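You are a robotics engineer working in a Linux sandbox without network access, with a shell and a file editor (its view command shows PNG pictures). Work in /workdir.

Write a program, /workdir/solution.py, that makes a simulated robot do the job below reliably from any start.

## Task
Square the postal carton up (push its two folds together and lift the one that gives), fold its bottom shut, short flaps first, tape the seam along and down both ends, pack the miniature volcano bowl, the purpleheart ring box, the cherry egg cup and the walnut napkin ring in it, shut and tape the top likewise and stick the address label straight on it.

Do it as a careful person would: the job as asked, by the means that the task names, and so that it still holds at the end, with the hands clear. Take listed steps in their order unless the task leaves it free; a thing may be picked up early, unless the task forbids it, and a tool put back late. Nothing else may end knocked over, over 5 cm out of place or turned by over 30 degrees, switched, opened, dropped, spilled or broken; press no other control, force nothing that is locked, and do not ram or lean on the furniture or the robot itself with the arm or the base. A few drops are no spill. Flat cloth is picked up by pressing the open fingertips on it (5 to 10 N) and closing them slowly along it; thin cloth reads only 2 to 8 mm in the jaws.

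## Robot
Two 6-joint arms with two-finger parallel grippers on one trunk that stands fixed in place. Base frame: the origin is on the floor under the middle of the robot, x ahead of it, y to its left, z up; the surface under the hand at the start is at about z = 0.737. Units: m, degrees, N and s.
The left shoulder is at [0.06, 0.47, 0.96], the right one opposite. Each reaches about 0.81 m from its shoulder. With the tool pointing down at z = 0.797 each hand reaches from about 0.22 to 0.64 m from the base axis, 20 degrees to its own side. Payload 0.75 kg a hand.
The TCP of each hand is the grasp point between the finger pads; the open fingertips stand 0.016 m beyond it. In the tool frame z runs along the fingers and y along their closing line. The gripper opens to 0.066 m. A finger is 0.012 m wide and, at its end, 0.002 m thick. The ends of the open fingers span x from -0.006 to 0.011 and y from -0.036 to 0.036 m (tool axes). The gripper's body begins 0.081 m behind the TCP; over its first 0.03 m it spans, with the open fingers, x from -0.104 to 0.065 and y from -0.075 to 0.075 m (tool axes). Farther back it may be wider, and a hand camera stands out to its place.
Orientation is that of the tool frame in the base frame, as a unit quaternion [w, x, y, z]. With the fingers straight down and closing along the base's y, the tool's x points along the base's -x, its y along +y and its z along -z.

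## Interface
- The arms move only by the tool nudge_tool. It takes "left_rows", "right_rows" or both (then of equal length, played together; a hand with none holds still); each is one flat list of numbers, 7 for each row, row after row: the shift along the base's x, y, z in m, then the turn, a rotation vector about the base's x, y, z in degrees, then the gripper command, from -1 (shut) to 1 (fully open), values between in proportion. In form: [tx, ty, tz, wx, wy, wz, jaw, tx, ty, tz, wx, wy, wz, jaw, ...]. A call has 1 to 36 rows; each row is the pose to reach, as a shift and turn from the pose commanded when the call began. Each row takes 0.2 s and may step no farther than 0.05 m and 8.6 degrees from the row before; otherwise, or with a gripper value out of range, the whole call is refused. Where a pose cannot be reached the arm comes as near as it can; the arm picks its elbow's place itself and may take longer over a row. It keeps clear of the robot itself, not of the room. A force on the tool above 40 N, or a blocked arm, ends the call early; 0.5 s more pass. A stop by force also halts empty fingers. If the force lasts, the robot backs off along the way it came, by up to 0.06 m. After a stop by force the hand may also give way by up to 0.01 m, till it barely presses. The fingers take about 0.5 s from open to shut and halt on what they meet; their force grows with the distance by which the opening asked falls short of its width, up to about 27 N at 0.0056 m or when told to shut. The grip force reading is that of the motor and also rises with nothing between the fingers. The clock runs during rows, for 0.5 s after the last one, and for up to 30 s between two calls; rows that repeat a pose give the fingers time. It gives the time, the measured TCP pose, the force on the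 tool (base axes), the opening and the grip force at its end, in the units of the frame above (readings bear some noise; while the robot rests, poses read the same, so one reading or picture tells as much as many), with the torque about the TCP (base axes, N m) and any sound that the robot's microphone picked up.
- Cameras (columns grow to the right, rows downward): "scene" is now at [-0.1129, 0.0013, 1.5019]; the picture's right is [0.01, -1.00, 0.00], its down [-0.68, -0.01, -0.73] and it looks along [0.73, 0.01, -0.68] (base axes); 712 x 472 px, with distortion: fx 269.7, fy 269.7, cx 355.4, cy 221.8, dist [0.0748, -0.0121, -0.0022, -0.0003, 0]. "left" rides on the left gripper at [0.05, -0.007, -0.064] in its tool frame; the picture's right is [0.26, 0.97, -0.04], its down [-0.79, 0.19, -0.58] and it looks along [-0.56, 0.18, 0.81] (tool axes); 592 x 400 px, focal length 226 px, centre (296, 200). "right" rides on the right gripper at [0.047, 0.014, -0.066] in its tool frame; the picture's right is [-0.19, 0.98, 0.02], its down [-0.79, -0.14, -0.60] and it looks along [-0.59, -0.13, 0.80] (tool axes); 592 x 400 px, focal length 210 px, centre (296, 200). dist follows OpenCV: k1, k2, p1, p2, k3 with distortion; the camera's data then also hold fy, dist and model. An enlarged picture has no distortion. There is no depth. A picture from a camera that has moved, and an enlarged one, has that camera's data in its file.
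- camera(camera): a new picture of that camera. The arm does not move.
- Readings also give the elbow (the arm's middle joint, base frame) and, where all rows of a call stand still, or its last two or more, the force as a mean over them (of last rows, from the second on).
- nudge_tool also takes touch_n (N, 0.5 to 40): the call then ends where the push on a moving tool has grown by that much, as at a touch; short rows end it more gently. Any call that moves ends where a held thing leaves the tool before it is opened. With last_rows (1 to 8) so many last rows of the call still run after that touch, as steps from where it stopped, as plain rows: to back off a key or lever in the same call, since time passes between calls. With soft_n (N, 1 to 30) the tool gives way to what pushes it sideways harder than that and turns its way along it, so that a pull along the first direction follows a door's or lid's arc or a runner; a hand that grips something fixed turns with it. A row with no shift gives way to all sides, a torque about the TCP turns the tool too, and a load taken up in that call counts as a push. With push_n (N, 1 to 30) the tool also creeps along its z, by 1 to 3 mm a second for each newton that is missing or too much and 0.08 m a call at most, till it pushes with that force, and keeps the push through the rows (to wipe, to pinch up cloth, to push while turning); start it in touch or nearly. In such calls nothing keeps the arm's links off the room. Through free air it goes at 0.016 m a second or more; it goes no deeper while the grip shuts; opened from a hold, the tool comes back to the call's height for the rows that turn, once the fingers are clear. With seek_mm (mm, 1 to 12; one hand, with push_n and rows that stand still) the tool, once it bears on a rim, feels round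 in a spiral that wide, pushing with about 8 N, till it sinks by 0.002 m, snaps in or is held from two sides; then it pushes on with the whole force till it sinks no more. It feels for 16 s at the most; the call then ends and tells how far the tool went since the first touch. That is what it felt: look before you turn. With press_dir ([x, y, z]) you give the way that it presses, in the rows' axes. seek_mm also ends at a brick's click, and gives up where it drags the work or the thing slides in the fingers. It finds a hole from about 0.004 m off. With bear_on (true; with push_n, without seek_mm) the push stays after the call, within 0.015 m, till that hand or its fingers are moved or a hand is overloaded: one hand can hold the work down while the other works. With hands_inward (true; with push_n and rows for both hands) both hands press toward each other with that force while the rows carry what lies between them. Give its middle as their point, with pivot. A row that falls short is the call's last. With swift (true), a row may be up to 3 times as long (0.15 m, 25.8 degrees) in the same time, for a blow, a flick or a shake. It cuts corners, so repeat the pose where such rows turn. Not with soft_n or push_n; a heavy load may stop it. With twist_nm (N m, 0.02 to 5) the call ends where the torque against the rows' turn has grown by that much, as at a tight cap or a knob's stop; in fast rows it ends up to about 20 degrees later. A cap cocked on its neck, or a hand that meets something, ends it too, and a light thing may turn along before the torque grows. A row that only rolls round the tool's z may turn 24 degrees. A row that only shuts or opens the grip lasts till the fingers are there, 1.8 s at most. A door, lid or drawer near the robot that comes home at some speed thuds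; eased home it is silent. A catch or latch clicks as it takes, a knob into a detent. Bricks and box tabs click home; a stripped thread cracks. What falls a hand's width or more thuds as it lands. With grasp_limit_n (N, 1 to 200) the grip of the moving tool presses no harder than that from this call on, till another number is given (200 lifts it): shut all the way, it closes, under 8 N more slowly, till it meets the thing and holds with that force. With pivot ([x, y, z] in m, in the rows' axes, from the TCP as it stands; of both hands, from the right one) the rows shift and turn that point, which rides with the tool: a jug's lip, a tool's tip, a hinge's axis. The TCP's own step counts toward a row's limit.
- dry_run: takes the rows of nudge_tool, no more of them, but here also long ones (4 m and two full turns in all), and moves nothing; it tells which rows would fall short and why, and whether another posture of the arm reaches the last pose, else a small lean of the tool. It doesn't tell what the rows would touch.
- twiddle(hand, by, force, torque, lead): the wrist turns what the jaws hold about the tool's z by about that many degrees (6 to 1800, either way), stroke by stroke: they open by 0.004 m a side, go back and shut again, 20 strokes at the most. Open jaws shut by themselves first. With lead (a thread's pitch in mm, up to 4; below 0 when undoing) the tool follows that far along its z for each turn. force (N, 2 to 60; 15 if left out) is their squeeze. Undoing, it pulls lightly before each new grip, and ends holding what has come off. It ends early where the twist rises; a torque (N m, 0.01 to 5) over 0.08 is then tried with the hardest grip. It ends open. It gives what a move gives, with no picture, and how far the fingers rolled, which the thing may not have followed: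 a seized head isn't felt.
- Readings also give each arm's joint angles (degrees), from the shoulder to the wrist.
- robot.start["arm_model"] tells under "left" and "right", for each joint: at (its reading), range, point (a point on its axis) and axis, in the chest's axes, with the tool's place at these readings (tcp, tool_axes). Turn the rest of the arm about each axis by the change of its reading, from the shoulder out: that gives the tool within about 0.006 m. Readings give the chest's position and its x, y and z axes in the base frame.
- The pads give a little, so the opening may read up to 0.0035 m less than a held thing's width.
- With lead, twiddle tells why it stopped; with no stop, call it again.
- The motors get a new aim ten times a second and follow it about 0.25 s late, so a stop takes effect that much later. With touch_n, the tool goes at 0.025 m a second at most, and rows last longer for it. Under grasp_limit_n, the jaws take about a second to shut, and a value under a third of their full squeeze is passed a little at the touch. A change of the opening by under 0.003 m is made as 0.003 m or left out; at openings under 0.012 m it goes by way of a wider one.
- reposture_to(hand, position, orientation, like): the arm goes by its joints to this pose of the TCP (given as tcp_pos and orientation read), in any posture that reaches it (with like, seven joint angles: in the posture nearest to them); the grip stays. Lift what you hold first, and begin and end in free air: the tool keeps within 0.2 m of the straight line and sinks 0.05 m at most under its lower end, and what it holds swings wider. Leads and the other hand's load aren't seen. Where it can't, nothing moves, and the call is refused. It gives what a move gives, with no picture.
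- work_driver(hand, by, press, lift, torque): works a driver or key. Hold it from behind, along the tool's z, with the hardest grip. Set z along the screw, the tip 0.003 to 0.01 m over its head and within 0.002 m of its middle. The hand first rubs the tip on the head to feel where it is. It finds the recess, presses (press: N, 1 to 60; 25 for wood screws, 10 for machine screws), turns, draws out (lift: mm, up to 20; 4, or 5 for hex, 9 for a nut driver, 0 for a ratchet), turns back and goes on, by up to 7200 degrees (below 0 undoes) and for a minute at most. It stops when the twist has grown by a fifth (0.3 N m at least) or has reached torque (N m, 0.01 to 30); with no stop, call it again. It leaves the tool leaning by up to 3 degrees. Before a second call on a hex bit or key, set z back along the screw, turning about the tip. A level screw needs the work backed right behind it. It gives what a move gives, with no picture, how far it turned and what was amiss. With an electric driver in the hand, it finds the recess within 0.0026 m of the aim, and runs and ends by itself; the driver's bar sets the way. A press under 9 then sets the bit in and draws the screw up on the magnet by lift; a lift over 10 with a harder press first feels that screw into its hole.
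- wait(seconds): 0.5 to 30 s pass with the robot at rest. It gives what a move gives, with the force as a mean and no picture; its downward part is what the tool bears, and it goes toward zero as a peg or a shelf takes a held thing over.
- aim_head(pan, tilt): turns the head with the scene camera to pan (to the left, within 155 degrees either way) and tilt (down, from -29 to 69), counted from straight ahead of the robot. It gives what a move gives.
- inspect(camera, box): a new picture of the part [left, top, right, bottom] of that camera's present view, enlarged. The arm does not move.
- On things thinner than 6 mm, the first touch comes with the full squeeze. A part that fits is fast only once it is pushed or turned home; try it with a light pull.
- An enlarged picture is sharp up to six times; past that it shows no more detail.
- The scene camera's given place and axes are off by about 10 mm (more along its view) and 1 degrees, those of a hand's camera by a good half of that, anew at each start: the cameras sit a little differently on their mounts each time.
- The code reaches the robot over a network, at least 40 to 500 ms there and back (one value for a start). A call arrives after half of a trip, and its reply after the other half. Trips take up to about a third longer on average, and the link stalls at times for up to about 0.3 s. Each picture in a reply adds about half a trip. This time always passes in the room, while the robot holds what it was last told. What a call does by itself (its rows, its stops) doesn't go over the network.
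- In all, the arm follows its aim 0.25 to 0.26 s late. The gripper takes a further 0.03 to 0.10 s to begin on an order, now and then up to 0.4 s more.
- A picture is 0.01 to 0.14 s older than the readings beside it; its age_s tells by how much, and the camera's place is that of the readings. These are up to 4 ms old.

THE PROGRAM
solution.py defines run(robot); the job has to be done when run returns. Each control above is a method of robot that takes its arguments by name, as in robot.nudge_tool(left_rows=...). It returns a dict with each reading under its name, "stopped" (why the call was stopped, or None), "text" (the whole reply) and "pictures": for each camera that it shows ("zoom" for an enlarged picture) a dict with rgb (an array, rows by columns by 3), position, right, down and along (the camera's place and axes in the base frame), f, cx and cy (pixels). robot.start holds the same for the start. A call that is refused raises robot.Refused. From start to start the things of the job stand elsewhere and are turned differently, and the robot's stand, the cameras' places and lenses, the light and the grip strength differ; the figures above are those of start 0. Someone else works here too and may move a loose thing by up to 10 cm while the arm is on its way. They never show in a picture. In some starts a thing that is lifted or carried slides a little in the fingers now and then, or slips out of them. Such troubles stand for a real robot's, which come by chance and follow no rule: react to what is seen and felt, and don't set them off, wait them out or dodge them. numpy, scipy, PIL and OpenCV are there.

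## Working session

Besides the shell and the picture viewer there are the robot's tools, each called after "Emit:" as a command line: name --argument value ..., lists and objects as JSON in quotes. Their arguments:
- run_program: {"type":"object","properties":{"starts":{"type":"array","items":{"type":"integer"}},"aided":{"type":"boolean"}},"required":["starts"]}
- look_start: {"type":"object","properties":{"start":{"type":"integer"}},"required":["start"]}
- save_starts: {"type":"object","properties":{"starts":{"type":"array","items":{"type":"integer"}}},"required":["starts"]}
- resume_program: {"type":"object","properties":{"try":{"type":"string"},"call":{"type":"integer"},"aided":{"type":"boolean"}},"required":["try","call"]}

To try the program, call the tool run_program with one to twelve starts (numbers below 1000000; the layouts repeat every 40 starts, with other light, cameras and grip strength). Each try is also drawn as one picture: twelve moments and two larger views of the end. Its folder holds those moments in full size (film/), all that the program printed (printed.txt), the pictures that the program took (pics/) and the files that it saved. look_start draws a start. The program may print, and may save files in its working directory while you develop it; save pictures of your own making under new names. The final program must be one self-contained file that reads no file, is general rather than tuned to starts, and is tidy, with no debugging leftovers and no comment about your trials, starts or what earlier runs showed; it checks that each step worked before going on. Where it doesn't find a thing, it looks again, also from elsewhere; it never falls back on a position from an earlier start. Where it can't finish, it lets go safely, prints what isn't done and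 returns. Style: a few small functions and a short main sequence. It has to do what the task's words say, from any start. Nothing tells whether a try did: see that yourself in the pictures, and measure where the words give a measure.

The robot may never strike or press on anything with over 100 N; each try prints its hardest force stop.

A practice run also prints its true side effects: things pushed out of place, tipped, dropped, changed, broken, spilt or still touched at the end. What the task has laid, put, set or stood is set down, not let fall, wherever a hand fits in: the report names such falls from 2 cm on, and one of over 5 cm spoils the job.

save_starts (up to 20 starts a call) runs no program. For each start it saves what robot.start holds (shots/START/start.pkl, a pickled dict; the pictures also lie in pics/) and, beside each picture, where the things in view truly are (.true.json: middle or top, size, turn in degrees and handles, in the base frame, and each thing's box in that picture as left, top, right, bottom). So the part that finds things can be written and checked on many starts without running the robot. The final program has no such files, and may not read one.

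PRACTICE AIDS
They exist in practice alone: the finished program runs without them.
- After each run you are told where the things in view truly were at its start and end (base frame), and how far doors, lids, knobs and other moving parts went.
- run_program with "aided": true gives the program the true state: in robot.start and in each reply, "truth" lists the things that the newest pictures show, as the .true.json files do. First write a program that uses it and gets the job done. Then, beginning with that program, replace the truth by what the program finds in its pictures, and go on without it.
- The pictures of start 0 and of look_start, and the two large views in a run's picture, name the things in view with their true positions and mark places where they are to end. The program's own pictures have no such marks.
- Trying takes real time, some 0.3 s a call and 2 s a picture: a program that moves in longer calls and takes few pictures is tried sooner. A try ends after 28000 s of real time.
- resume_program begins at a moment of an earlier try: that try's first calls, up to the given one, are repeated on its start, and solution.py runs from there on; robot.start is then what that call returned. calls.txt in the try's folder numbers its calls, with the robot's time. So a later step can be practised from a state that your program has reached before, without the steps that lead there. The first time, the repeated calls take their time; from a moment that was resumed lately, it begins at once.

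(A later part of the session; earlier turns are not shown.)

Emit:
run_program --starts '[7,10,26,28,2,11,12,16]' --aided true

```text
start 7: the program ran to its end; ended at 1584 s after 739 calls; force stops 0; side effects: none; picture: runs/089_start7/film.png
truly, at the start (base frame, m): postal carton middle [0.473, -0.124, 0.737], turned -75.0 degrees; miniature volcano bowl middle [0.461, 0.034, 0.746], turned -83.0 degrees; postal carton inside top [0.43, -0.135, 0.814], turned -75.0 degrees; purpleheart ring box middle [0.295, 0.096, 0.756], turned -143.0 degrees; cherry egg cup middle [0.355, 0.146, 0.755], turned -115.0 degrees; walnut napkin ring middle [0.392, 0.043, 0.751], turned 124.0 degrees; address label middle [0.576, 0.11, 0.81], turned -76.0 degrees; jaw screw middle [0.359, 0.239, 0.769], turned -163.0 degrees; postal carton front bottom flap middle [0.387, -0.146, 0.737], turned to 0.0 degrees (shut 90.0, open 0.0); postal carton back bottom flap middle [0.426, -0.291, 0.746], turned to 0.0 degrees (shut 90.0, open 0.0); postal carton left bottom flap middle [0.384, -0.116, 0.743], turned to 0.0 degrees (shut 90.0, open 0.0); jaw screw middle [0.403, 0.252, 0.769], turned -163.0 degrees; jaw screw middle [0.446, 0.266, 0.769], turned -163.0 degrees; postal carton back wall middle [0.512, -0.268, 0.746], turned to 178.0 degrees (shut 90.0, open 0.0); postal carton left wall middle [0.466, -0.094, 0.743], turned to 2.0 degrees (shut 90.0, open 0.0); screw rack middle [0.446, 0.266, 0.754], turned -73.0 degrees
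truly, at the end (base frame, m): postal carton middle [0.422, -0.021, 0.787], turned -17.0 degrees; miniature volcano bowl middle [0.365, -0.051, 0.753], turned -66.0 degrees; postal carton inside top [0.399, -0.094, 0.743], turned -17.0 degrees; purpleheart ring box middle [0.423, -0.067, 0.761], turned 129.0 degrees; cherry egg cup middle [0.381, -0.117, 0.76], turned 33.0 degrees; walnut napkin ring middle [0.439, -0.142, 0.758], turned -19.0 degrees; address label middle [0.41, -0.067, 0.84], turned -106.0 degrees; dovetail jaw middle [0.33, 0.486, 0.749], turned 9.0 degrees; dovetail jaw middle [0.393, 0.541, 0.749], turned 160.0 degrees; dovetail jaw middle [0.298, 0.597, 0.749], turned 62.0 degrees; jaw screw middle [0.359, 0.239, 0.769], turned -163.0 degrees; jaw screw middle [0.403, 0.252, 0.769], turned -163.0 degrees; jaw screw middle [0.446, 0.266, 0.769], turned -163.0 degrees; red hex key middle [0.542, 0.296, 0.792], turned -73.0 degrees; screw rack middle [0.446, 0.266, 0.754], turned -73.0 degrees; dovetail jaw middle [0.461, 0.627, 0.749], turned 57.0 degrees
truly, parts that move: postal carton front bottom flap turns from 90 (shut) to 0 (open) degrees: 0 at the start, -1.4 to 90.5 on the way, 90 at the end; postal carton back bottom flap turns from 90 (shut) to 0 (open) degrees: 0 at the start, -8.9 to 90.5 on the way, 90 at the end; postal carton left bottom flap turns from 90 (shut) to 0 (open) degrees: 0 at the start, 0 to 152.3 on the way, 89.7 at the end; postal carton back wall turns from 90 (shut) to 0 (open) degrees: 178 at the start, 45 to 178 on the way, 91.5 at the end; postal carton left wall turns from 90 (shut) to 0 (open) degrees: 2 at the start, 2 to 135 on the way, 88.5 at the end; postal carton left top flap turns from 90 (shut)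 to 0 (open) degrees: 0 at the start, 0 to 147.9 on the way, 90 at the end; postal carton front top flap turns from 90 (shut) to 0 (open) degrees: 0 at the start, -37.1 to 90.3 on the way, 90.3 at the end; postal carton back top flap turns from 90 (shut) to 0 (open) degrees: 0 at the start, -44.1 to 90.3 on the way, 90.1 at the end

start 10: the program ran to its end; ended at 1469 s after 686 calls; force stops 0; side effects: none; picture: runs/089_start10/film.png
truly, at the start (base frame, m): postal carton middle [0.42, -0.167, 0.749], turned -79.0 degrees; miniature volcano bowl middle [0.344, 0.145, 0.757], turned -107.0 degrees; postal carton inside top [0.376, -0.176, 0.825], turned -79.0 degrees; purpleheart ring box middle [0.396, 0.031, 0.768], turned -119.0 degrees; cherry egg cup middle [0.475, 0.034, 0.768], turned 121.0 degrees; walnut napkin ring middle [0.454, 0.161, 0.763], turned 3.0 degrees; address label middle [0.601, 0.083, 0.822], turned -102.0 degrees; postal carton left bottom flap middle [0.331, -0.154, 0.755], turned to 0.0 degrees (shut 90.0, open 0.0); postal carton front bottom flap middle [0.333, -0.184, 0.749], turned to 0.0 degrees (shut 90.0, open 0.0); postal carton left wall middle [0.414, -0.138, 0.755], turned to 2.0 degrees (shut 90.0, open 0.0); postal carton back bottom flap middle [0.361, -0.331, 0.758], turned to 0.0 degrees (shut 90.0, open 0.0); screw rack middle [0.518, 0.252, 0.765], turned -111.0 degrees; postal carton back wall middle [0.449, -0.314, 0.758], turned to 178.0 degrees (shut 90.0, open 0.0); red hex key middle [0.611, 0.215, 0.804], turned -111.0 degrees; postal carton left top flap middle [0.498, -0.122, 0.755], turned to 0.0 degrees (shut 90.0, open 0.0); postal carton front top flap middle [0.507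, -0.15, 0.749], turned to 0.0 degrees (shut 90.0, open 0.0)
truly, at the end (base frame, m): postal carton middle [0.433, -0.026, 0.799], turned -18.0 degrees; miniature volcano bowl middle [0.374, -0.052, 0.765], turned -62.0 degrees; postal carton inside top [0.409, -0.099, 0.755], turned -18.0 degrees; purpleheart ring box middle [0.43, -0.072, 0.771], turned -142.0 degrees; cherry egg cup middle [0.39, -0.124, 0.772], turned -105.0 degrees; walnut napkin ring middle [0.448, -0.151, 0.77], turned -113.0 degrees; address label middle [0.42, -0.071, 0.852], turned -106.0 degrees; dovetail jaw middle [0.397, 0.446, 0.76], turned -4.0 degrees; dovetail jaw middle [0.429, 0.55, 0.76], turned 42.0 degrees; dovetail jaw middle [0.502, 0.558, 0.76], turned 148.0 degrees; red tape gun middle [0.519, -0.496, 0.776], turned 8.0 degrees; screw rack middle [0.518, 0.252, 0.765], turned -111.0 degrees; postal carton back top flap middle [0.4, -0.137, 0.85], turned to 90.1 degrees (shut 90.0, open 0.0); postal carton back wall middle [0.388, -0.173, 0.799], turned to 91.3 degrees (shut 90.0, open 0.0); red hex key middle [0.611, 0.215, 0.804], turned -111.0 degrees; postal carton right top flap middle [0.476, -0.121, 0.846], turned to 90.0 degrees (shut 90.0, open 0.0)
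truly, parts that move: postal carton left bottom flap turns from 90 (shut) to 0 (open) degrees: 0 at the start, 0 to 156.8 on the way, 89.7 at the end; postal carton front bottom flap turns from 90 (shut) to 0 (open) degrees: 0 at the start, -1.4 to 90.5 on the way, 90 at the end; postal carton left wall turns from 90 (shut) to 0 (open) degrees: 2 at the start, 2 to 135 on the way, 88.7 at the end; postal carton back bottom flap turns from 90 (shut) to 0 (open) degrees: 0 at the start, -9.7 to 90.5 on the way, 90 at the end; postal carton back wall turns from 90 (shut) to 0 (open) degrees: 178 at the start, 45 to 178 on the way, 91.3 at the end; postal carton left top flap turns from 90 (shut) to 0 (open) degrees: 0 at the start, 0 to 151.2 on the way, 90 at the end; postal carton front top flap turns from 90 (shut) to 0 (open) degrees: 0 at the start, -38.1 to 90.3 on the way, 90.3 at the end; postal carton back top flap turns from 90 (shut) to 0 (open) degrees: 0 at the start, -44.4 to 90.3 on the way, 90.1 at the end

start 26: the program ran to its end; ended at 1211 s after 664 calls; force stops 1, the hardest at 44 N; side effects: none; picture: runs/089_start26/film.png
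truly, at the start (base frame, m): postal carton middle [0.372, -0.2, 0.743], turned -97.0 degrees; miniature volcano bowl middle [0.455, -0.019, 0.752], turned 62.0 degrees; postal carton inside top [0.328, -0.194, 0.82], turned -97.0 degrees; purpleheart ring box middle [0.402, 0.1, 0.762], turned -109.0 degrees; cherry egg cup middle [0.306, 0.032, 0.762], turned -10.0 degrees; walnut napkin ring middle [0.34, 0.105, 0.757], turned -75.0 degrees; address label middle [0.58, 0.0, 0.816], turned -122.0 degrees; postal carton left wall middle [0.376, -0.17, 0.749], turned to 2.0 degrees (shut 90.0, open 0.0); postal carton left top flap middle [0.46, -0.181, 0.749], turned to 0.0 degrees (shut 90.0, open 0.0); postal carton front top flap middle [0.46, -0.211, 0.743], turned to 0.0 degrees (shut 90.0, open 0.0); jaw screw middle [0.409, 0.218, 0.775], turned 155.0 degrees; postal carton back wall middle [0.353, -0.348, 0.752], turned to 178.0 degrees (shut 90.0, open 0.0); postal carton back top flap middle [0.441, -0.36, 0.752], turned to 0.0 degrees (shut 90.0, open 0.0); postal carton left bottom flap middle [0.292, -0.159, 0.749], turned to 0.0 degrees (shut 90.0, open 0.0); postal carton front bottom flap middle [0.284, -0.188, 0.743], turned to 0.0 degrees (shut 90.0, open 0.0); red hex key middle [0.583, 0.137, 0.798], turned -115.0 degrees
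truly, at the end (base frame, m): postal carton middle [0.42, -0.038, 0.794], turned -16.0 degrees; postal carton inside top [0.399, -0.111, 0.749], turned -16.0 degrees; purpleheart ring box middle [0.422, -0.086, 0.767], turned -120.0 degrees; cherry egg cup middle [0.379, -0.139, 0.767], turned 122.0 degrees; walnut napkin ring middle [0.437, -0.163, 0.764], turned 153.0 degrees; address label middle [0.409, -0.082, 0.846], turned -105.0 degrees; dovetail jaw middle [0.367, 0.469, 0.755], turned 22.0 degrees; dovetail jaw middle [0.358, 0.35, 0.755], turned -10.0 degrees; dovetail jaw middle [0.492, 0.559, 0.755], turned 140.0 degrees; jaw screw middle [0.409, 0.218, 0.775], turned 155.0 degrees; red tape gun middle [0.454, -0.545, 0.77], turned 32.0 degrees; dovetail jaw middle [0.553, 0.515, 0.755], turned 72.0 degrees; postal carton back top flap middle [0.391, -0.149, 0.844], turned to 90.2 degrees (shut 90.0, open 0.0); postal carton back wall middle [0.381, -0.186, 0.794], turned to 91.0 degrees (shut 90.0, open 0.0); postal carton right top flap middle [0.467, -0.131, 0.84], turned to 90.0 degrees (shut 90.0, open 0.0); screw rack middle [0.492, 0.179, 0.76], turned -115.0 degrees
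truly, parts that move: postal carton left wall turns from 90 (shut) to 0 (open) degrees: 2 at the start, 2 to 135 on the way, 89 at the end; postal carton left top flap turns from 90 (shut) to 0 (open) degrees: 0 at the start, 0 to 153.3 on the way, 91.3 at the end; postal carton front top flap turns from 90 (shut) to 0 (open) degrees: 0 at the start, -36 to 90.4 on the way, 90.3 at the end; postal carton back wall turns from 90 (shut) to 0 (open) degrees: 178 at the start, 45 to 178 on the way, 91 at the end; postal carton back top flap turns from 90 (shut) to 0 (open) degrees: 0 at the start, -45 to 90.4 on the way, 90.2 at the end; postal carton left bottom flap turns from 90 (shut) to 0 (open) degrees: 0 at the start, 0 to 155.1 on the way, 89.7 at the end; postal carton front bottom flap turns from 90 (shut) to 0 (open) degrees: 0 at the start, -1.3 to 90.5 on the way, 90 at the end; postal carton back bottom flap turns from 90 (shut) to 0 (open) degrees: 0 at the start, -9.7 to 90.5 on the way, 90 at the end

start 28: the program ran to its end; ended at 1369 s after 722 calls; force stops 0; side effects: none; picture: runs/089_start28/film.png
truly, at the start (base frame, m): postal carton middle [0.38, -0.021, 0.742], turned -87.0 degrees; miniature volcano bowl middle [0.284, 0.175, 0.75], turned 37.0 degrees; postal carton inside top [0.335, -0.023, 0.819], turned -87.0 degrees; purpleheart ring box middle [0.649, 0.098, 0.76], turned 5.0 degrees; cherry egg cup middle [0.365, 0.213, 0.762], turned 164.0 degrees; walnut napkin ring middle [0.398, 0.282, 0.755], turned -82.0 degrees; address label middle [0.563, 0.238, 0.815], turned -112.0 degrees; postal carton back wall middle [0.388, -0.17, 0.751], turned to 178.0 degrees (shut 90.0, open 0.0); postal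 carton back bottom flap middle [0.299, -0.175, 0.751], turned to 0.0 degrees (shut 90.0, open 0.0); postal carton left wall middle [0.378, 0.009, 0.748], turned to 2.0 degrees (shut 90.0, open 0.0); postal carton front bottom flap middle [0.291, -0.025, 0.742], turned to 0.0 degrees (shut 90.0, open 0.0); postal carton left bottom flap middle [0.293, 0.005, 0.748], turned to 0.0 degrees (shut 90.0, open 0.0); jaw screw middle [0.332, 0.392, 0.774], turned 178.0 degrees; jaw screw middle [0.378, 0.39, 0.774], turned 178.0 degrees; postal carton back top flap middle [0.477, -0.166, 0.751], turned to 0.0 degrees (shut 90.0, open 0.0); red hex key middle [0.524, 0.385, 0.797], turned -92.0 degrees
truly, at the end (base frame, m): postal carton middle [0.419, -0.027, 0.793], turned -15.0 degrees; miniature volcano bowl middle [0.364, -0.057, 0.758], turned 116.0 degrees; postal carton inside top [0.4, -0.101, 0.748], turned -15.0 degrees; cherry egg cup middle [0.385, -0.123, 0.767], turned -53.0 degrees; walnut napkin ring middle [0.442, -0.153, 0.763], turned 134.0 degrees; address label middle [0.41, -0.075, 0.845], turned -106.0 degrees; jaw screw middle [0.332, 0.392, 0.774], turned 178.0 degrees; jaw screw middle [0.378, 0.39, 0.774], turned 178.0 degrees; jaw screw middle [0.424, 0.389, 0.774], turned 178.0 degrees; red hex key middle [0.524, 0.385, 0.797], turned -92.0 degrees; screw rack middle [0.424, 0.389, 0.759], turned -92.0 degrees; dovetail jaw middle [0.309, 0.592, 0.754], turned 10.0 degrees; red tape gun middle [0.481, -0.371, 0.769], turned 39.0 degrees; dovetail jaw middle [0.456, 0.666, 0.754], turned 86.0 degrees; postal carton back top flap middle [0.394, -0.14, 0.843], turned to 90.2 degrees (shut 90.0, open 0.0); dovetail jaw middle [0.388, 0.744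, 0.754], turned 102.0 degrees
truly, parts that move: postal carton back wall turns from 90 (shut) to 0 (open) degrees: 178 at the start, 45 to 178 on the way, 91.6 at the end; postal carton back bottom flap turns from 90 (shut) to 0 (open) degrees: 0 at the start, -11.4 to 90.6 on the way, 90 at the end; postal carton left wall turns from 90 (shut) to 0 (open) degrees: 2 at the start, 2 to 135 on the way, 88.4 at the end; postal carton front bottom flap turns from 90 (shut) to 0 (open) degrees: 0 at the start, -1.4 to 90.5 on the way, 90 at the end; postal carton left bottom flap turns from 90 (shut) to 0 (open) degrees: 0 at the start, 0 to 155.5 on the way, 89.7 at the end; postal carton back top flap turns from 90 (shut) to 0 (open) degrees: 0 at the start, -44.3 to 90.4 on the way, 90.2 at the end; postal carton left top flap turns from 90 (shut) to 0 (open) degrees: 0 at the start, 0 to 157.1 on the way, 93.3 at the end; postal carton front top flap turns from 90 (shut) to 0 (open) degrees: 0 at the start, -26.8 to 90.4 on the way, 90.2 at the end

start 2: the program ran to its end; ended at 1532 s after 774 calls; force stops 0; side effects: none; picture: runs/089_start2/film.png
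truly, at the start (base frame, m): postal carton middle [0.393, -0.05, 0.733], turned -85.0 degrees; miniature volcano bowl middle [0.38, 0.093, 0.743], turned 91.0 degrees; postal carton inside top [0.348, -0.053, 0.81], turned -85.0 degrees; purpleheart ring box middle [0.287, 0.197, 0.753], turned 43.0 degrees; cherry egg cup middle [0.319, 0.107, 0.752], turned 112.0 degrees; walnut napkin ring middle [0.352, 0.182, 0.747], turned -61.0 degrees; address label middle [0.532, 0.149, 0.807], turned -113.0 degrees; postal carton back bottom flap middle [0.316, -0.206, 0.742], turned to 0.0 degrees (shut 90.0, open 0.0); postal carton front bottom flap middle [0.304, -0.057, 0.733], turned to 0.0 degrees (shut 90.0, open 0.0); postal carton left bottom flap middle [0.305, -0.026, 0.74], turned to 0.0 degrees (shut 90.0, open 0.0); postal carton back wall middle [0.405, -0.199, 0.742], turned to 178.0 degrees (shut 90.0, open 0.0); postal carton left wall middle [0.39, -0.019, 0.74], turned to 2.0 degrees (shut 90.0, open 0.0); postal carton back top flap middle [0.493, -0.192, 0.742], turned to 0.0 degrees (shut 90.0, open 0.0); postal carton front top flap middle [0.481, -0.042, 0.733], turned to 0.0 degrees (shut 90.0, open 0.0); postal carton left top flap middle [0.475, -0.013, 0.74], turned to 0.0 degrees (shut 90.0, open 0.0); jaw screw middle [0.333, 0.316, 0.766], turned -169.0 degrees
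truly, at the end (base frame, m): postal carton middle [0.431, -0.05, 0.784], turned -22.0 degrees; miniature volcano bowl middle [0.373, -0.073, 0.75], turned 104.0 degrees; postal carton inside top [0.402, -0.121, 0.739], turned -22.0 degrees; purpleheart ring box middle [0.434, -0.094, 0.759], turned -2.0 degrees; cherry egg cup middle [0.384, -0.14, 0.758], turned -111.0 degrees; walnut napkin ring middle [0.436, -0.172, 0.754], turned 143.0 degrees; address label middle [0.415, -0.093, 0.837], turned -111.0 degrees; jaw screw middle [0.333, 0.316, 0.766], turned -169.0 degrees; jaw screw middle [0.378, 0.324, 0.766], turned -169.0 degrees; dovetail jaw middle [0.233, 0.522, 0.745], turned -37.0 degrees; jaw screw middle [0.423, 0.333, 0.766], turned -169.0 degrees; dovetail jaw middle [0.3, 0.586, 0.745], turned 103.0 degrees; red hex key middle [0.521, 0.351, 0.789], turned -79.0 degrees; jaw screw middle [0.468, 0.341, 0.766], turned -169.0 degrees; screw rack middle [0.423, 0.333, 0.75], turned -79.0 degrees; dovetail jaw middle [0.229, 0.679, 0.745], turned 109.0 degrees
truly, parts that move: postal carton back bottom flap turns from 90 (shut) to 0 (open) degrees: 0 at the start, -13 to 90.4 on the way, 90 at the end; postal carton front bottom flap turns from 90 (shut) to 0 (open) degrees: 0 at the start, -1.4 to 90.4 on the way, 90 at the end; postal carton left bottom flap turns from 90 (shut) to 0 (open) degrees: 0 at the start, 0 to 152.4 on the way, 89.7 at the end; postal carton back wall turns from 90 (shut) to 0 (open) degrees: 178 at the start, 45 to 178 on the way, 91.5 at the end; postal carton left wall turns from 90 (shut) to 0 (open) degrees: 2 at the start, 2 to 135 on the way, 88.5 at the end; postal carton back top flap turns from 90 (shut)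 to 0 (open) degrees: 0 at the start, -54.8 to 90.3 on the way, 90.1 at the end; postal carton front top flap turns from 90 (shut) to 0 (open) degrees: 0 at the start, -42.6 to 90.3 on the way, 90.2 at the end; postal carton left top flap turns from 90 (shut) to 0 (open) degrees: 0 at the start, -0.5 to 152 on the way, 89.9 at the end

start 11: the program ran to its end; ended at 1365 s after 667 calls; force stops 0; side effects: none; picture: runs/089_start11/film.png
truly, at the start (base frame, m): miniature volcano bowl middle [0.407, 0.194, 0.75], turned -32.0 degrees; postal carton inside top [0.457, -0.085, 0.818], turned -111.0 degrees; purpleheart ring box middle [0.321, -0.002, 0.759], turned 169.0 degrees; cherry egg cup middle [0.407, 0.093, 0.759], turned -57.0 degrees; walnut napkin ring middle [0.47, 0.09, 0.755], turned -8.0 degrees; address label middle [0.586, 0.148, 0.815], turned -89.0 degrees; postal carton back bottom flap middle [0.363, -0.21, 0.751], turned to 0.0 degrees (shut 90.0, open 0.0); postal carton back wall middle [0.446, -0.241, 0.751], turned to 178.0 degrees (shut 90.0, open 0.0); postal carton front bottom flap middle [0.416, -0.07, 0.742], turned to 0.0 degrees (shut 90.0, open 0.0); postal carton left bottom flap middle [0.43, -0.043, 0.748], turned to 0.0 degrees (shut 90.0, open 0.0); jaw screw middle [0.384, 0.27, 0.774], turned -166.0 degrees; postal carton left wall middle [0.509, -0.073, 0.748], turned to 2.0 degrees (shut 90.0, open 0.0); postal carton back top flap middle [0.529, -0.272, 0.751], turned to 0.0 degrees (shut 90.0, open 0.0); postal carton front top flap middle [0.582, -0.132, 0.742], turned to 0.0 degrees (shut 90.0, open 0.0); postal carton left top flap middle [0.589, -0.102, 0.748], turned to 0.0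 degrees (shut 90.0, open 0.0); screw rack middle [0.473, 0.292, 0.758], turned -76.0 degrees
truly, at the end (base frame, m): postal carton middle [0.503, -0.011, 0.792], turned -21.0 degrees; miniature volcano bowl middle [0.441, -0.041, 0.757], turned -84.0 degrees; postal carton inside top [0.475, -0.082, 0.748], turned -21.0 degrees; purpleheart ring box middle [0.538, -0.115, 0.767], turned 107.0 degrees; cherry egg cup middle [0.458, -0.113, 0.763], turned 76.0 degrees; walnut napkin ring middle [0.498, -0.072, 0.761], turned -50.0 degrees; address label middle [0.586, 0.148, 0.815], turned -89.0 degrees; dovetail jaw middle [0.336, 0.55, 0.753], turned -9.0 degrees; jaw screw middle [0.384, 0.27, 0.774], turned -166.0 degrees; dovetail jaw middle [0.328, 0.625, 0.753], turned 121.0 degrees; red hex key middle [0.571, 0.315, 0.797], turned -76.0 degrees; dovetail jaw middle [0.403, 0.631, 0.753], turned 147.0 degrees; screw rack middle [0.473, 0.292, 0.758], turned -76.0 degrees; postal carton back top flap middle [0.454, -0.154, 0.881], turned to 2.8 degrees (shut 90.0, open 0.0); red tape gun middle [0.552, -0.415, 0.769], turned -8.0 degrees
truly, parts that move: postal carton back bottom flap turns from 90 (shut) to 0 (open) degrees: 0 at the start, -6.8 to 90.4 on the way, 90 at the end; postal carton back wall turns from 90 (shut) to 0 (open) degrees: 178 at the start, 45 to 178 on the way, 92.3 at the end; postal carton front bottom flap turns from 90 (shut) to 0 (open) degrees: 0 at the start, -1.3 to 90.4 on the way, 90 at the end; postal carton left bottom flap turns from 90 (shut) to 0 (open) degrees: 0 at the start, 0 to 156.5 on the way, 89.7 at the end; postal carton left wall turns from 90 (shut) to 0 (open) degrees: 2 at the start, 2 to 135 on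 the way, 87.7 at the end; postal carton back top flap turns from 90 (shut) to 0 (open) degrees: 0 at the start, -43.4 to 2.8 on the way, 2.8 at the end; postal carton front top flap turns from 90 (shut) to 0 (open) degrees: 0 at the start, -31.9 to 85.5 on the way, 49.3 at the end; postal carton left top flap turns from 90 (shut) to 0 (open) degrees: 0 at the start, 0 to 146.9 on the way, 88.6 at the end

start 12: the program ran to its end; ended at 1308 s after 694 calls; force stops 0; side effects: none; picture: runs/089_start12/film.png
truly, at the start (base frame, m): postal carton middle [0.374, -0.116, 0.747], turned -87.0 degrees; miniature volcano bowl middle [0.457, 0.039, 0.755], turned -64.0 degrees; postal carton inside top [0.33, -0.118, 0.824], turned -87.0 degrees; purpleheart ring box middle [0.35, 0.042, 0.767], turned -95.0 degrees; cherry egg cup middle [0.45, 0.133, 0.766], turned 178.0 degrees; walnut napkin ring middle [0.377, 0.142, 0.761], turned 151.0 degrees; address label middle [0.548, 0.124, 0.82], turned -87.0 degrees; postal carton back wall middle [0.382, -0.265, 0.756], turned to 178.0 degrees (shut 90.0, open 0.0); postal carton left wall middle [0.373, -0.086, 0.753], turned to 2.0 degrees (shut 90.0, open 0.0); jaw screw middle [0.362, 0.277, 0.779], turned 177.0 degrees; postal carton back top flap middle [0.47, -0.261, 0.756], turned to 0.0 degrees (shut 90.0, open 0.0); postal carton back bottom flap middle [0.293, -0.27, 0.756], turned to 0.0 degrees (shut 90.0, open 0.0); jaw screw middle [0.408, 0.275, 0.779], turned 177.0 degrees; postal carton front top flap middle [0.463, -0.111, 0.747], turned to 0.0 degrees (shut 90.0, open 0.0); postal carton front bottom flap middle [0.285, -0.12, 0.747], turned to 0.0 degrees (shut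 90.0, open 0.0); postal carton left top flap middle [0.457, -0.081, 0.753], turned to 0.0 degrees (shut 90.0, open 0.0)
truly, at the end (base frame, m): postal carton middle [0.442, -0.049, 0.797], turned -19.0 degrees; miniature volcano bowl middle [0.384, -0.079, 0.762], turned -71.0 degrees; postal carton inside top [0.416, -0.122, 0.753], turned -19.0 degrees; purpleheart ring box middle [0.448, -0.092, 0.773], turned -126.0 degrees; cherry egg cup middle [0.4, -0.143, 0.771], turned -26.0 degrees; walnut napkin ring middle [0.457, -0.174, 0.768], turned 5.0 degrees; address label middle [0.431, -0.093, 0.85], turned -109.0 degrees; dovetail jaw middle [0.351, 0.495, 0.759], turned 51.0 degrees; dovetail jaw middle [0.365, 0.572, 0.759], turned 75.0 degrees; jaw screw middle [0.362, 0.277, 0.779], turned 177.0 degrees; jaw screw middle [0.408, 0.275, 0.779], turned 177.0 degrees; jaw screw middle [0.454, 0.272, 0.779], turned 177.0 degrees; dovetail jaw middle [0.496, 0.53, 0.759], turned 75.0 degrees; screw rack middle [0.454, 0.272, 0.764], turned -93.0 degrees; red hex key middle [0.554, 0.267, 0.802], turned -93.0 degrees; red tape gun middle [0.502, -0.473, 0.774], turned 38.0 degrees
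truly, parts that move: postal carton back wall turns from 90 (shut) to 0 (open) degrees: 178 at the start, 45 to 178 on the way, 91.5 at the end; postal carton left wall turns from 90 (shut) to 0 (open) degrees: 2 at the start, 2 to 96.8 on the way, 88.5 at the end; postal carton back top flap turns from 90 (shut) to 0 (open) degrees: 0 at the start, -45.5 to 90.3 on the way, 90.2 at the end; postal carton back bottom flap turns from 90 (shut) to 0 (open) degrees: 0 at the start, -8.8 to 90.5 on the way, 90 at the end; postal carton front top flap turns from 90 (shut) to 0 (open) degrees: 0 at the start, -40.2 to 90.3 on the way, 90.3 at the end; postal carton front bottom flap turns from 90 (shut) to 0 (open) degrees: 0 at the start, -1.4 to 90.5 on the way, 90 at the end; postal carton left top flap turns from 90 (shut) to 0 (open) degrees: 0 at the start, 0 to 154.3 on the way, 90.5 at the end; postal carton left bottom flap turns from 90 (shut) to 0 (open) degrees: 0 at the start, 0 to 154.5 on the way, 89.7 at the end

start 16: the program ran to its end; ended at 1240 s after 691 calls; force stops 0; side effects: none; picture: runs/089_start16/film.png
truly, at the start (base frame, m): postal carton middle [0.426, -0.13, 0.75], turned -89.0 degrees; miniature volcano bowl middle [0.274, 0.127, 0.758], turned 46.0 degrees; postal carton inside top [0.382, -0.131, 0.827], turned -89.0 degrees; purpleheart ring box middle [0.451, 0.139, 0.769], turned -168.0 degrees; cherry egg cup middle [0.277, 0.029, 0.768], turned 65.0 degrees; walnut napkin ring middle [0.365, 0.15, 0.764], turned -89.0 degrees; address label middle [0.542, 0.073, 0.823], turned -89.0 degrees; postal carton left bottom flap middle [0.341, -0.101, 0.756], turned to 0.0 degrees (shut 90.0,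 open 0.0); jaw screw middle [0.334, 0.248, 0.782], turned -173.0 degrees; postal carton front bottom flap middle [0.338, -0.132, 0.75], turned to 0.0 degrees (shut 90.0, open 0.0); jaw screw middle [0.38, 0.253, 0.782], turned -173.0 degrees; jaw screw middle [0.425, 0.258, 0.782], turned -173.0 degrees; postal carton left wall middle [0.426, -0.099, 0.756], turned to 2.0 degrees (shut 90.0, open 0.0); postal carton back bottom flap middle [0.341, -0.281, 0.759], turned to 0.0 degrees (shut 90.0, open 0.0); red hex key middle [0.525, 0.27, 0.805], turned -83.0 degrees; screw rack middle [0.425, 0.258, 0.767], turned -83.0 degrees
truly, at the end (base frame, m): postal carton middle [0.436, -0.02, 0.8], turned -15.0 degrees; miniature volcano bowl middle [0.376, -0.047, 0.765], turned 101.0 degrees; postal carton inside top [0.415, -0.094, 0.756], turned -15.0 degrees; purpleheart ring box middle [0.44, -0.063, 0.775], turned -174.0 degrees; cherry egg cup middle [0.394, -0.117, 0.773], turned 159.0 degrees; walnut napkin ring middle [0.453, -0.142, 0.771], turned 127.0 degrees; address label middle [0.423, -0.068, 0.853], turned -106.0 degrees; dovetail jaw middle [0.274, 0.479, 0.762], turned -11.0 degrees; dovetail jaw middle [0.327, 0.593, 0.762], turned 92.0 degrees; jaw screw middle [0.334, 0.248, 0.782], turned -173.0 degrees; jaw screw middle [0.38, 0.253, 0.782], turned -173.0 degrees; dovetail jaw middle [0.423, 0.579, 0.762], turned 117.0 degrees; jaw screw middle [0.425, 0.258, 0.782], turned -173.0 degrees; red tape gun middle [0.447, -0.466, 0.777], turned 39.0 degrees; red hex key middle [0.525, 0.27, 0.805], turned -83.0 degrees; screw rack middle [0.425, 0.258, 0.767], turned -83.0 degrees
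truly, parts that move: postal carton left bottom flap turns from 90 (shut) to 0 (open) degrees: 0 at the start, 0 to 153.3 on the way, 89.7 at the end; postal carton front bottom flap turns from 90 (shut) to 0 (open) degrees: 0 at the start, -1.4 to 90.5 on the way, 90 at the end; postal carton left wall turns from 90 (shut) to 0 (open) degrees: 2 at the start, 2 to 135 on the way, 88.8 at the end; postal carton back bottom flap turns from 90 (shut) to 0 (open) degrees: 0 at the start, -8.1 to 90.5 on the way, 90 at the end; postal carton left top flap turns from 90 (shut) to 0 (open) degrees: 0 at the start, -0.1 to 151.1 on the way, 90.1 at the end; postal carton front top flap turns from 90 (shut) to 0 (open) degrees: 0 at the start, -38 to 90.3 on the way, 90.3 at the end; postal carton back wall turns from 90 (shut) to 0 (open) degrees: 178 at the start, 45 to 178 on the way, 91.2 at the end; postal carton back top flap turns from 90 (shut) to 0 (open) degrees: 0 at the start, -45.9 to 90.3 on the way, 90.2 at the end
```

```bash
cd /workdir && ls runs | tail -12 && cat dev/L.sh && dev/L.sh 089_start11
```

```text
088_start4
088_start6
088_start7
088_start8
089_start10
089_start11
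089_start12
089_start16
089_start2
089_start26
089_start28
089_start7
#!/bin/bash
# L.sh RUN_startN [from-regex [to-regex]] : log part;  no regex = digest
f=/workdir/runs/$1/log.txt
if [ -z "$2" ]; then grep -E "^== .* #[1-9]|FAILED|!|search|calib|table|ABORT|DONE|Error|Failed" $f | sed 's/<[^>]*> //g' | grep -vE "0.00 0.00|pack_one #1|tip_over #1" | cut -c1-${W:-140}
else sed -n "/$2/,/${3:-ZZZ}/p" $f | sed 's/<a rip[^>]*> /R /g' | cut -c1-${W:-160}; fi
calib 56 0.55 1.8 | 3 -3 5 -4 -1 -8 | 0 -0 0 -4 -2 11 -8 -1 2 -1 | -2 -7 -0 4 8 9 -8 1 -1 0
table edge 257 -1
table e 4.2
  search napkin ring 0.30 0.44
  search carton 0.26 0.43
  ! 216 stopped in row 27 (left hand): the held thing left the tool
  search egg cup 0.15 0.66
  search volcano bowl 0.25 0.46
  search volcano bowl 0.13 0.46
  search napkin ring 0.24 0.43
  search napkin ring 0.16 0.40
  search ring box 0.27 0.52
  search carton 0.34 0.48
== 12 fold_long_flaps #1 call 569 t 1077 cpu 107
  !! centre box 42 54 -22 0
  search carton 0.31 0.45
== 12 fold_long_flaps #2 call 589 t 1137 cpu 119
  !! centre box 45 45 -23 0
== 12 fold_long_flaps #3 call 607 t 1197 cpu 124
  !! centre box 51 43 -21 0
== 12 fold_long_flaps #4 call 625 t 1250 cpu 128
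  !! centre box 60 40 -21 -30
== 12 fold_long_flaps #5 call 643 t 1302 cpu 133
  !! centre box 69 35 -21 -30
ABORT Traceback (most recent call last):
    raise Failed(reason)
<run_path>.Failed: it did not work
```

```bash
cd /workdir && wc -l src/*
```

```text
  241 src/a_core.py
  124 src/b_plan.py
  141 src/c_vision.py
  262 src/d_things.py
  136 src/e_items.py
  297 src/f_carton.py
  242 src/g_tape.py
   88 src/h_label.py
   75 src/i_job.py
 1606 total
```

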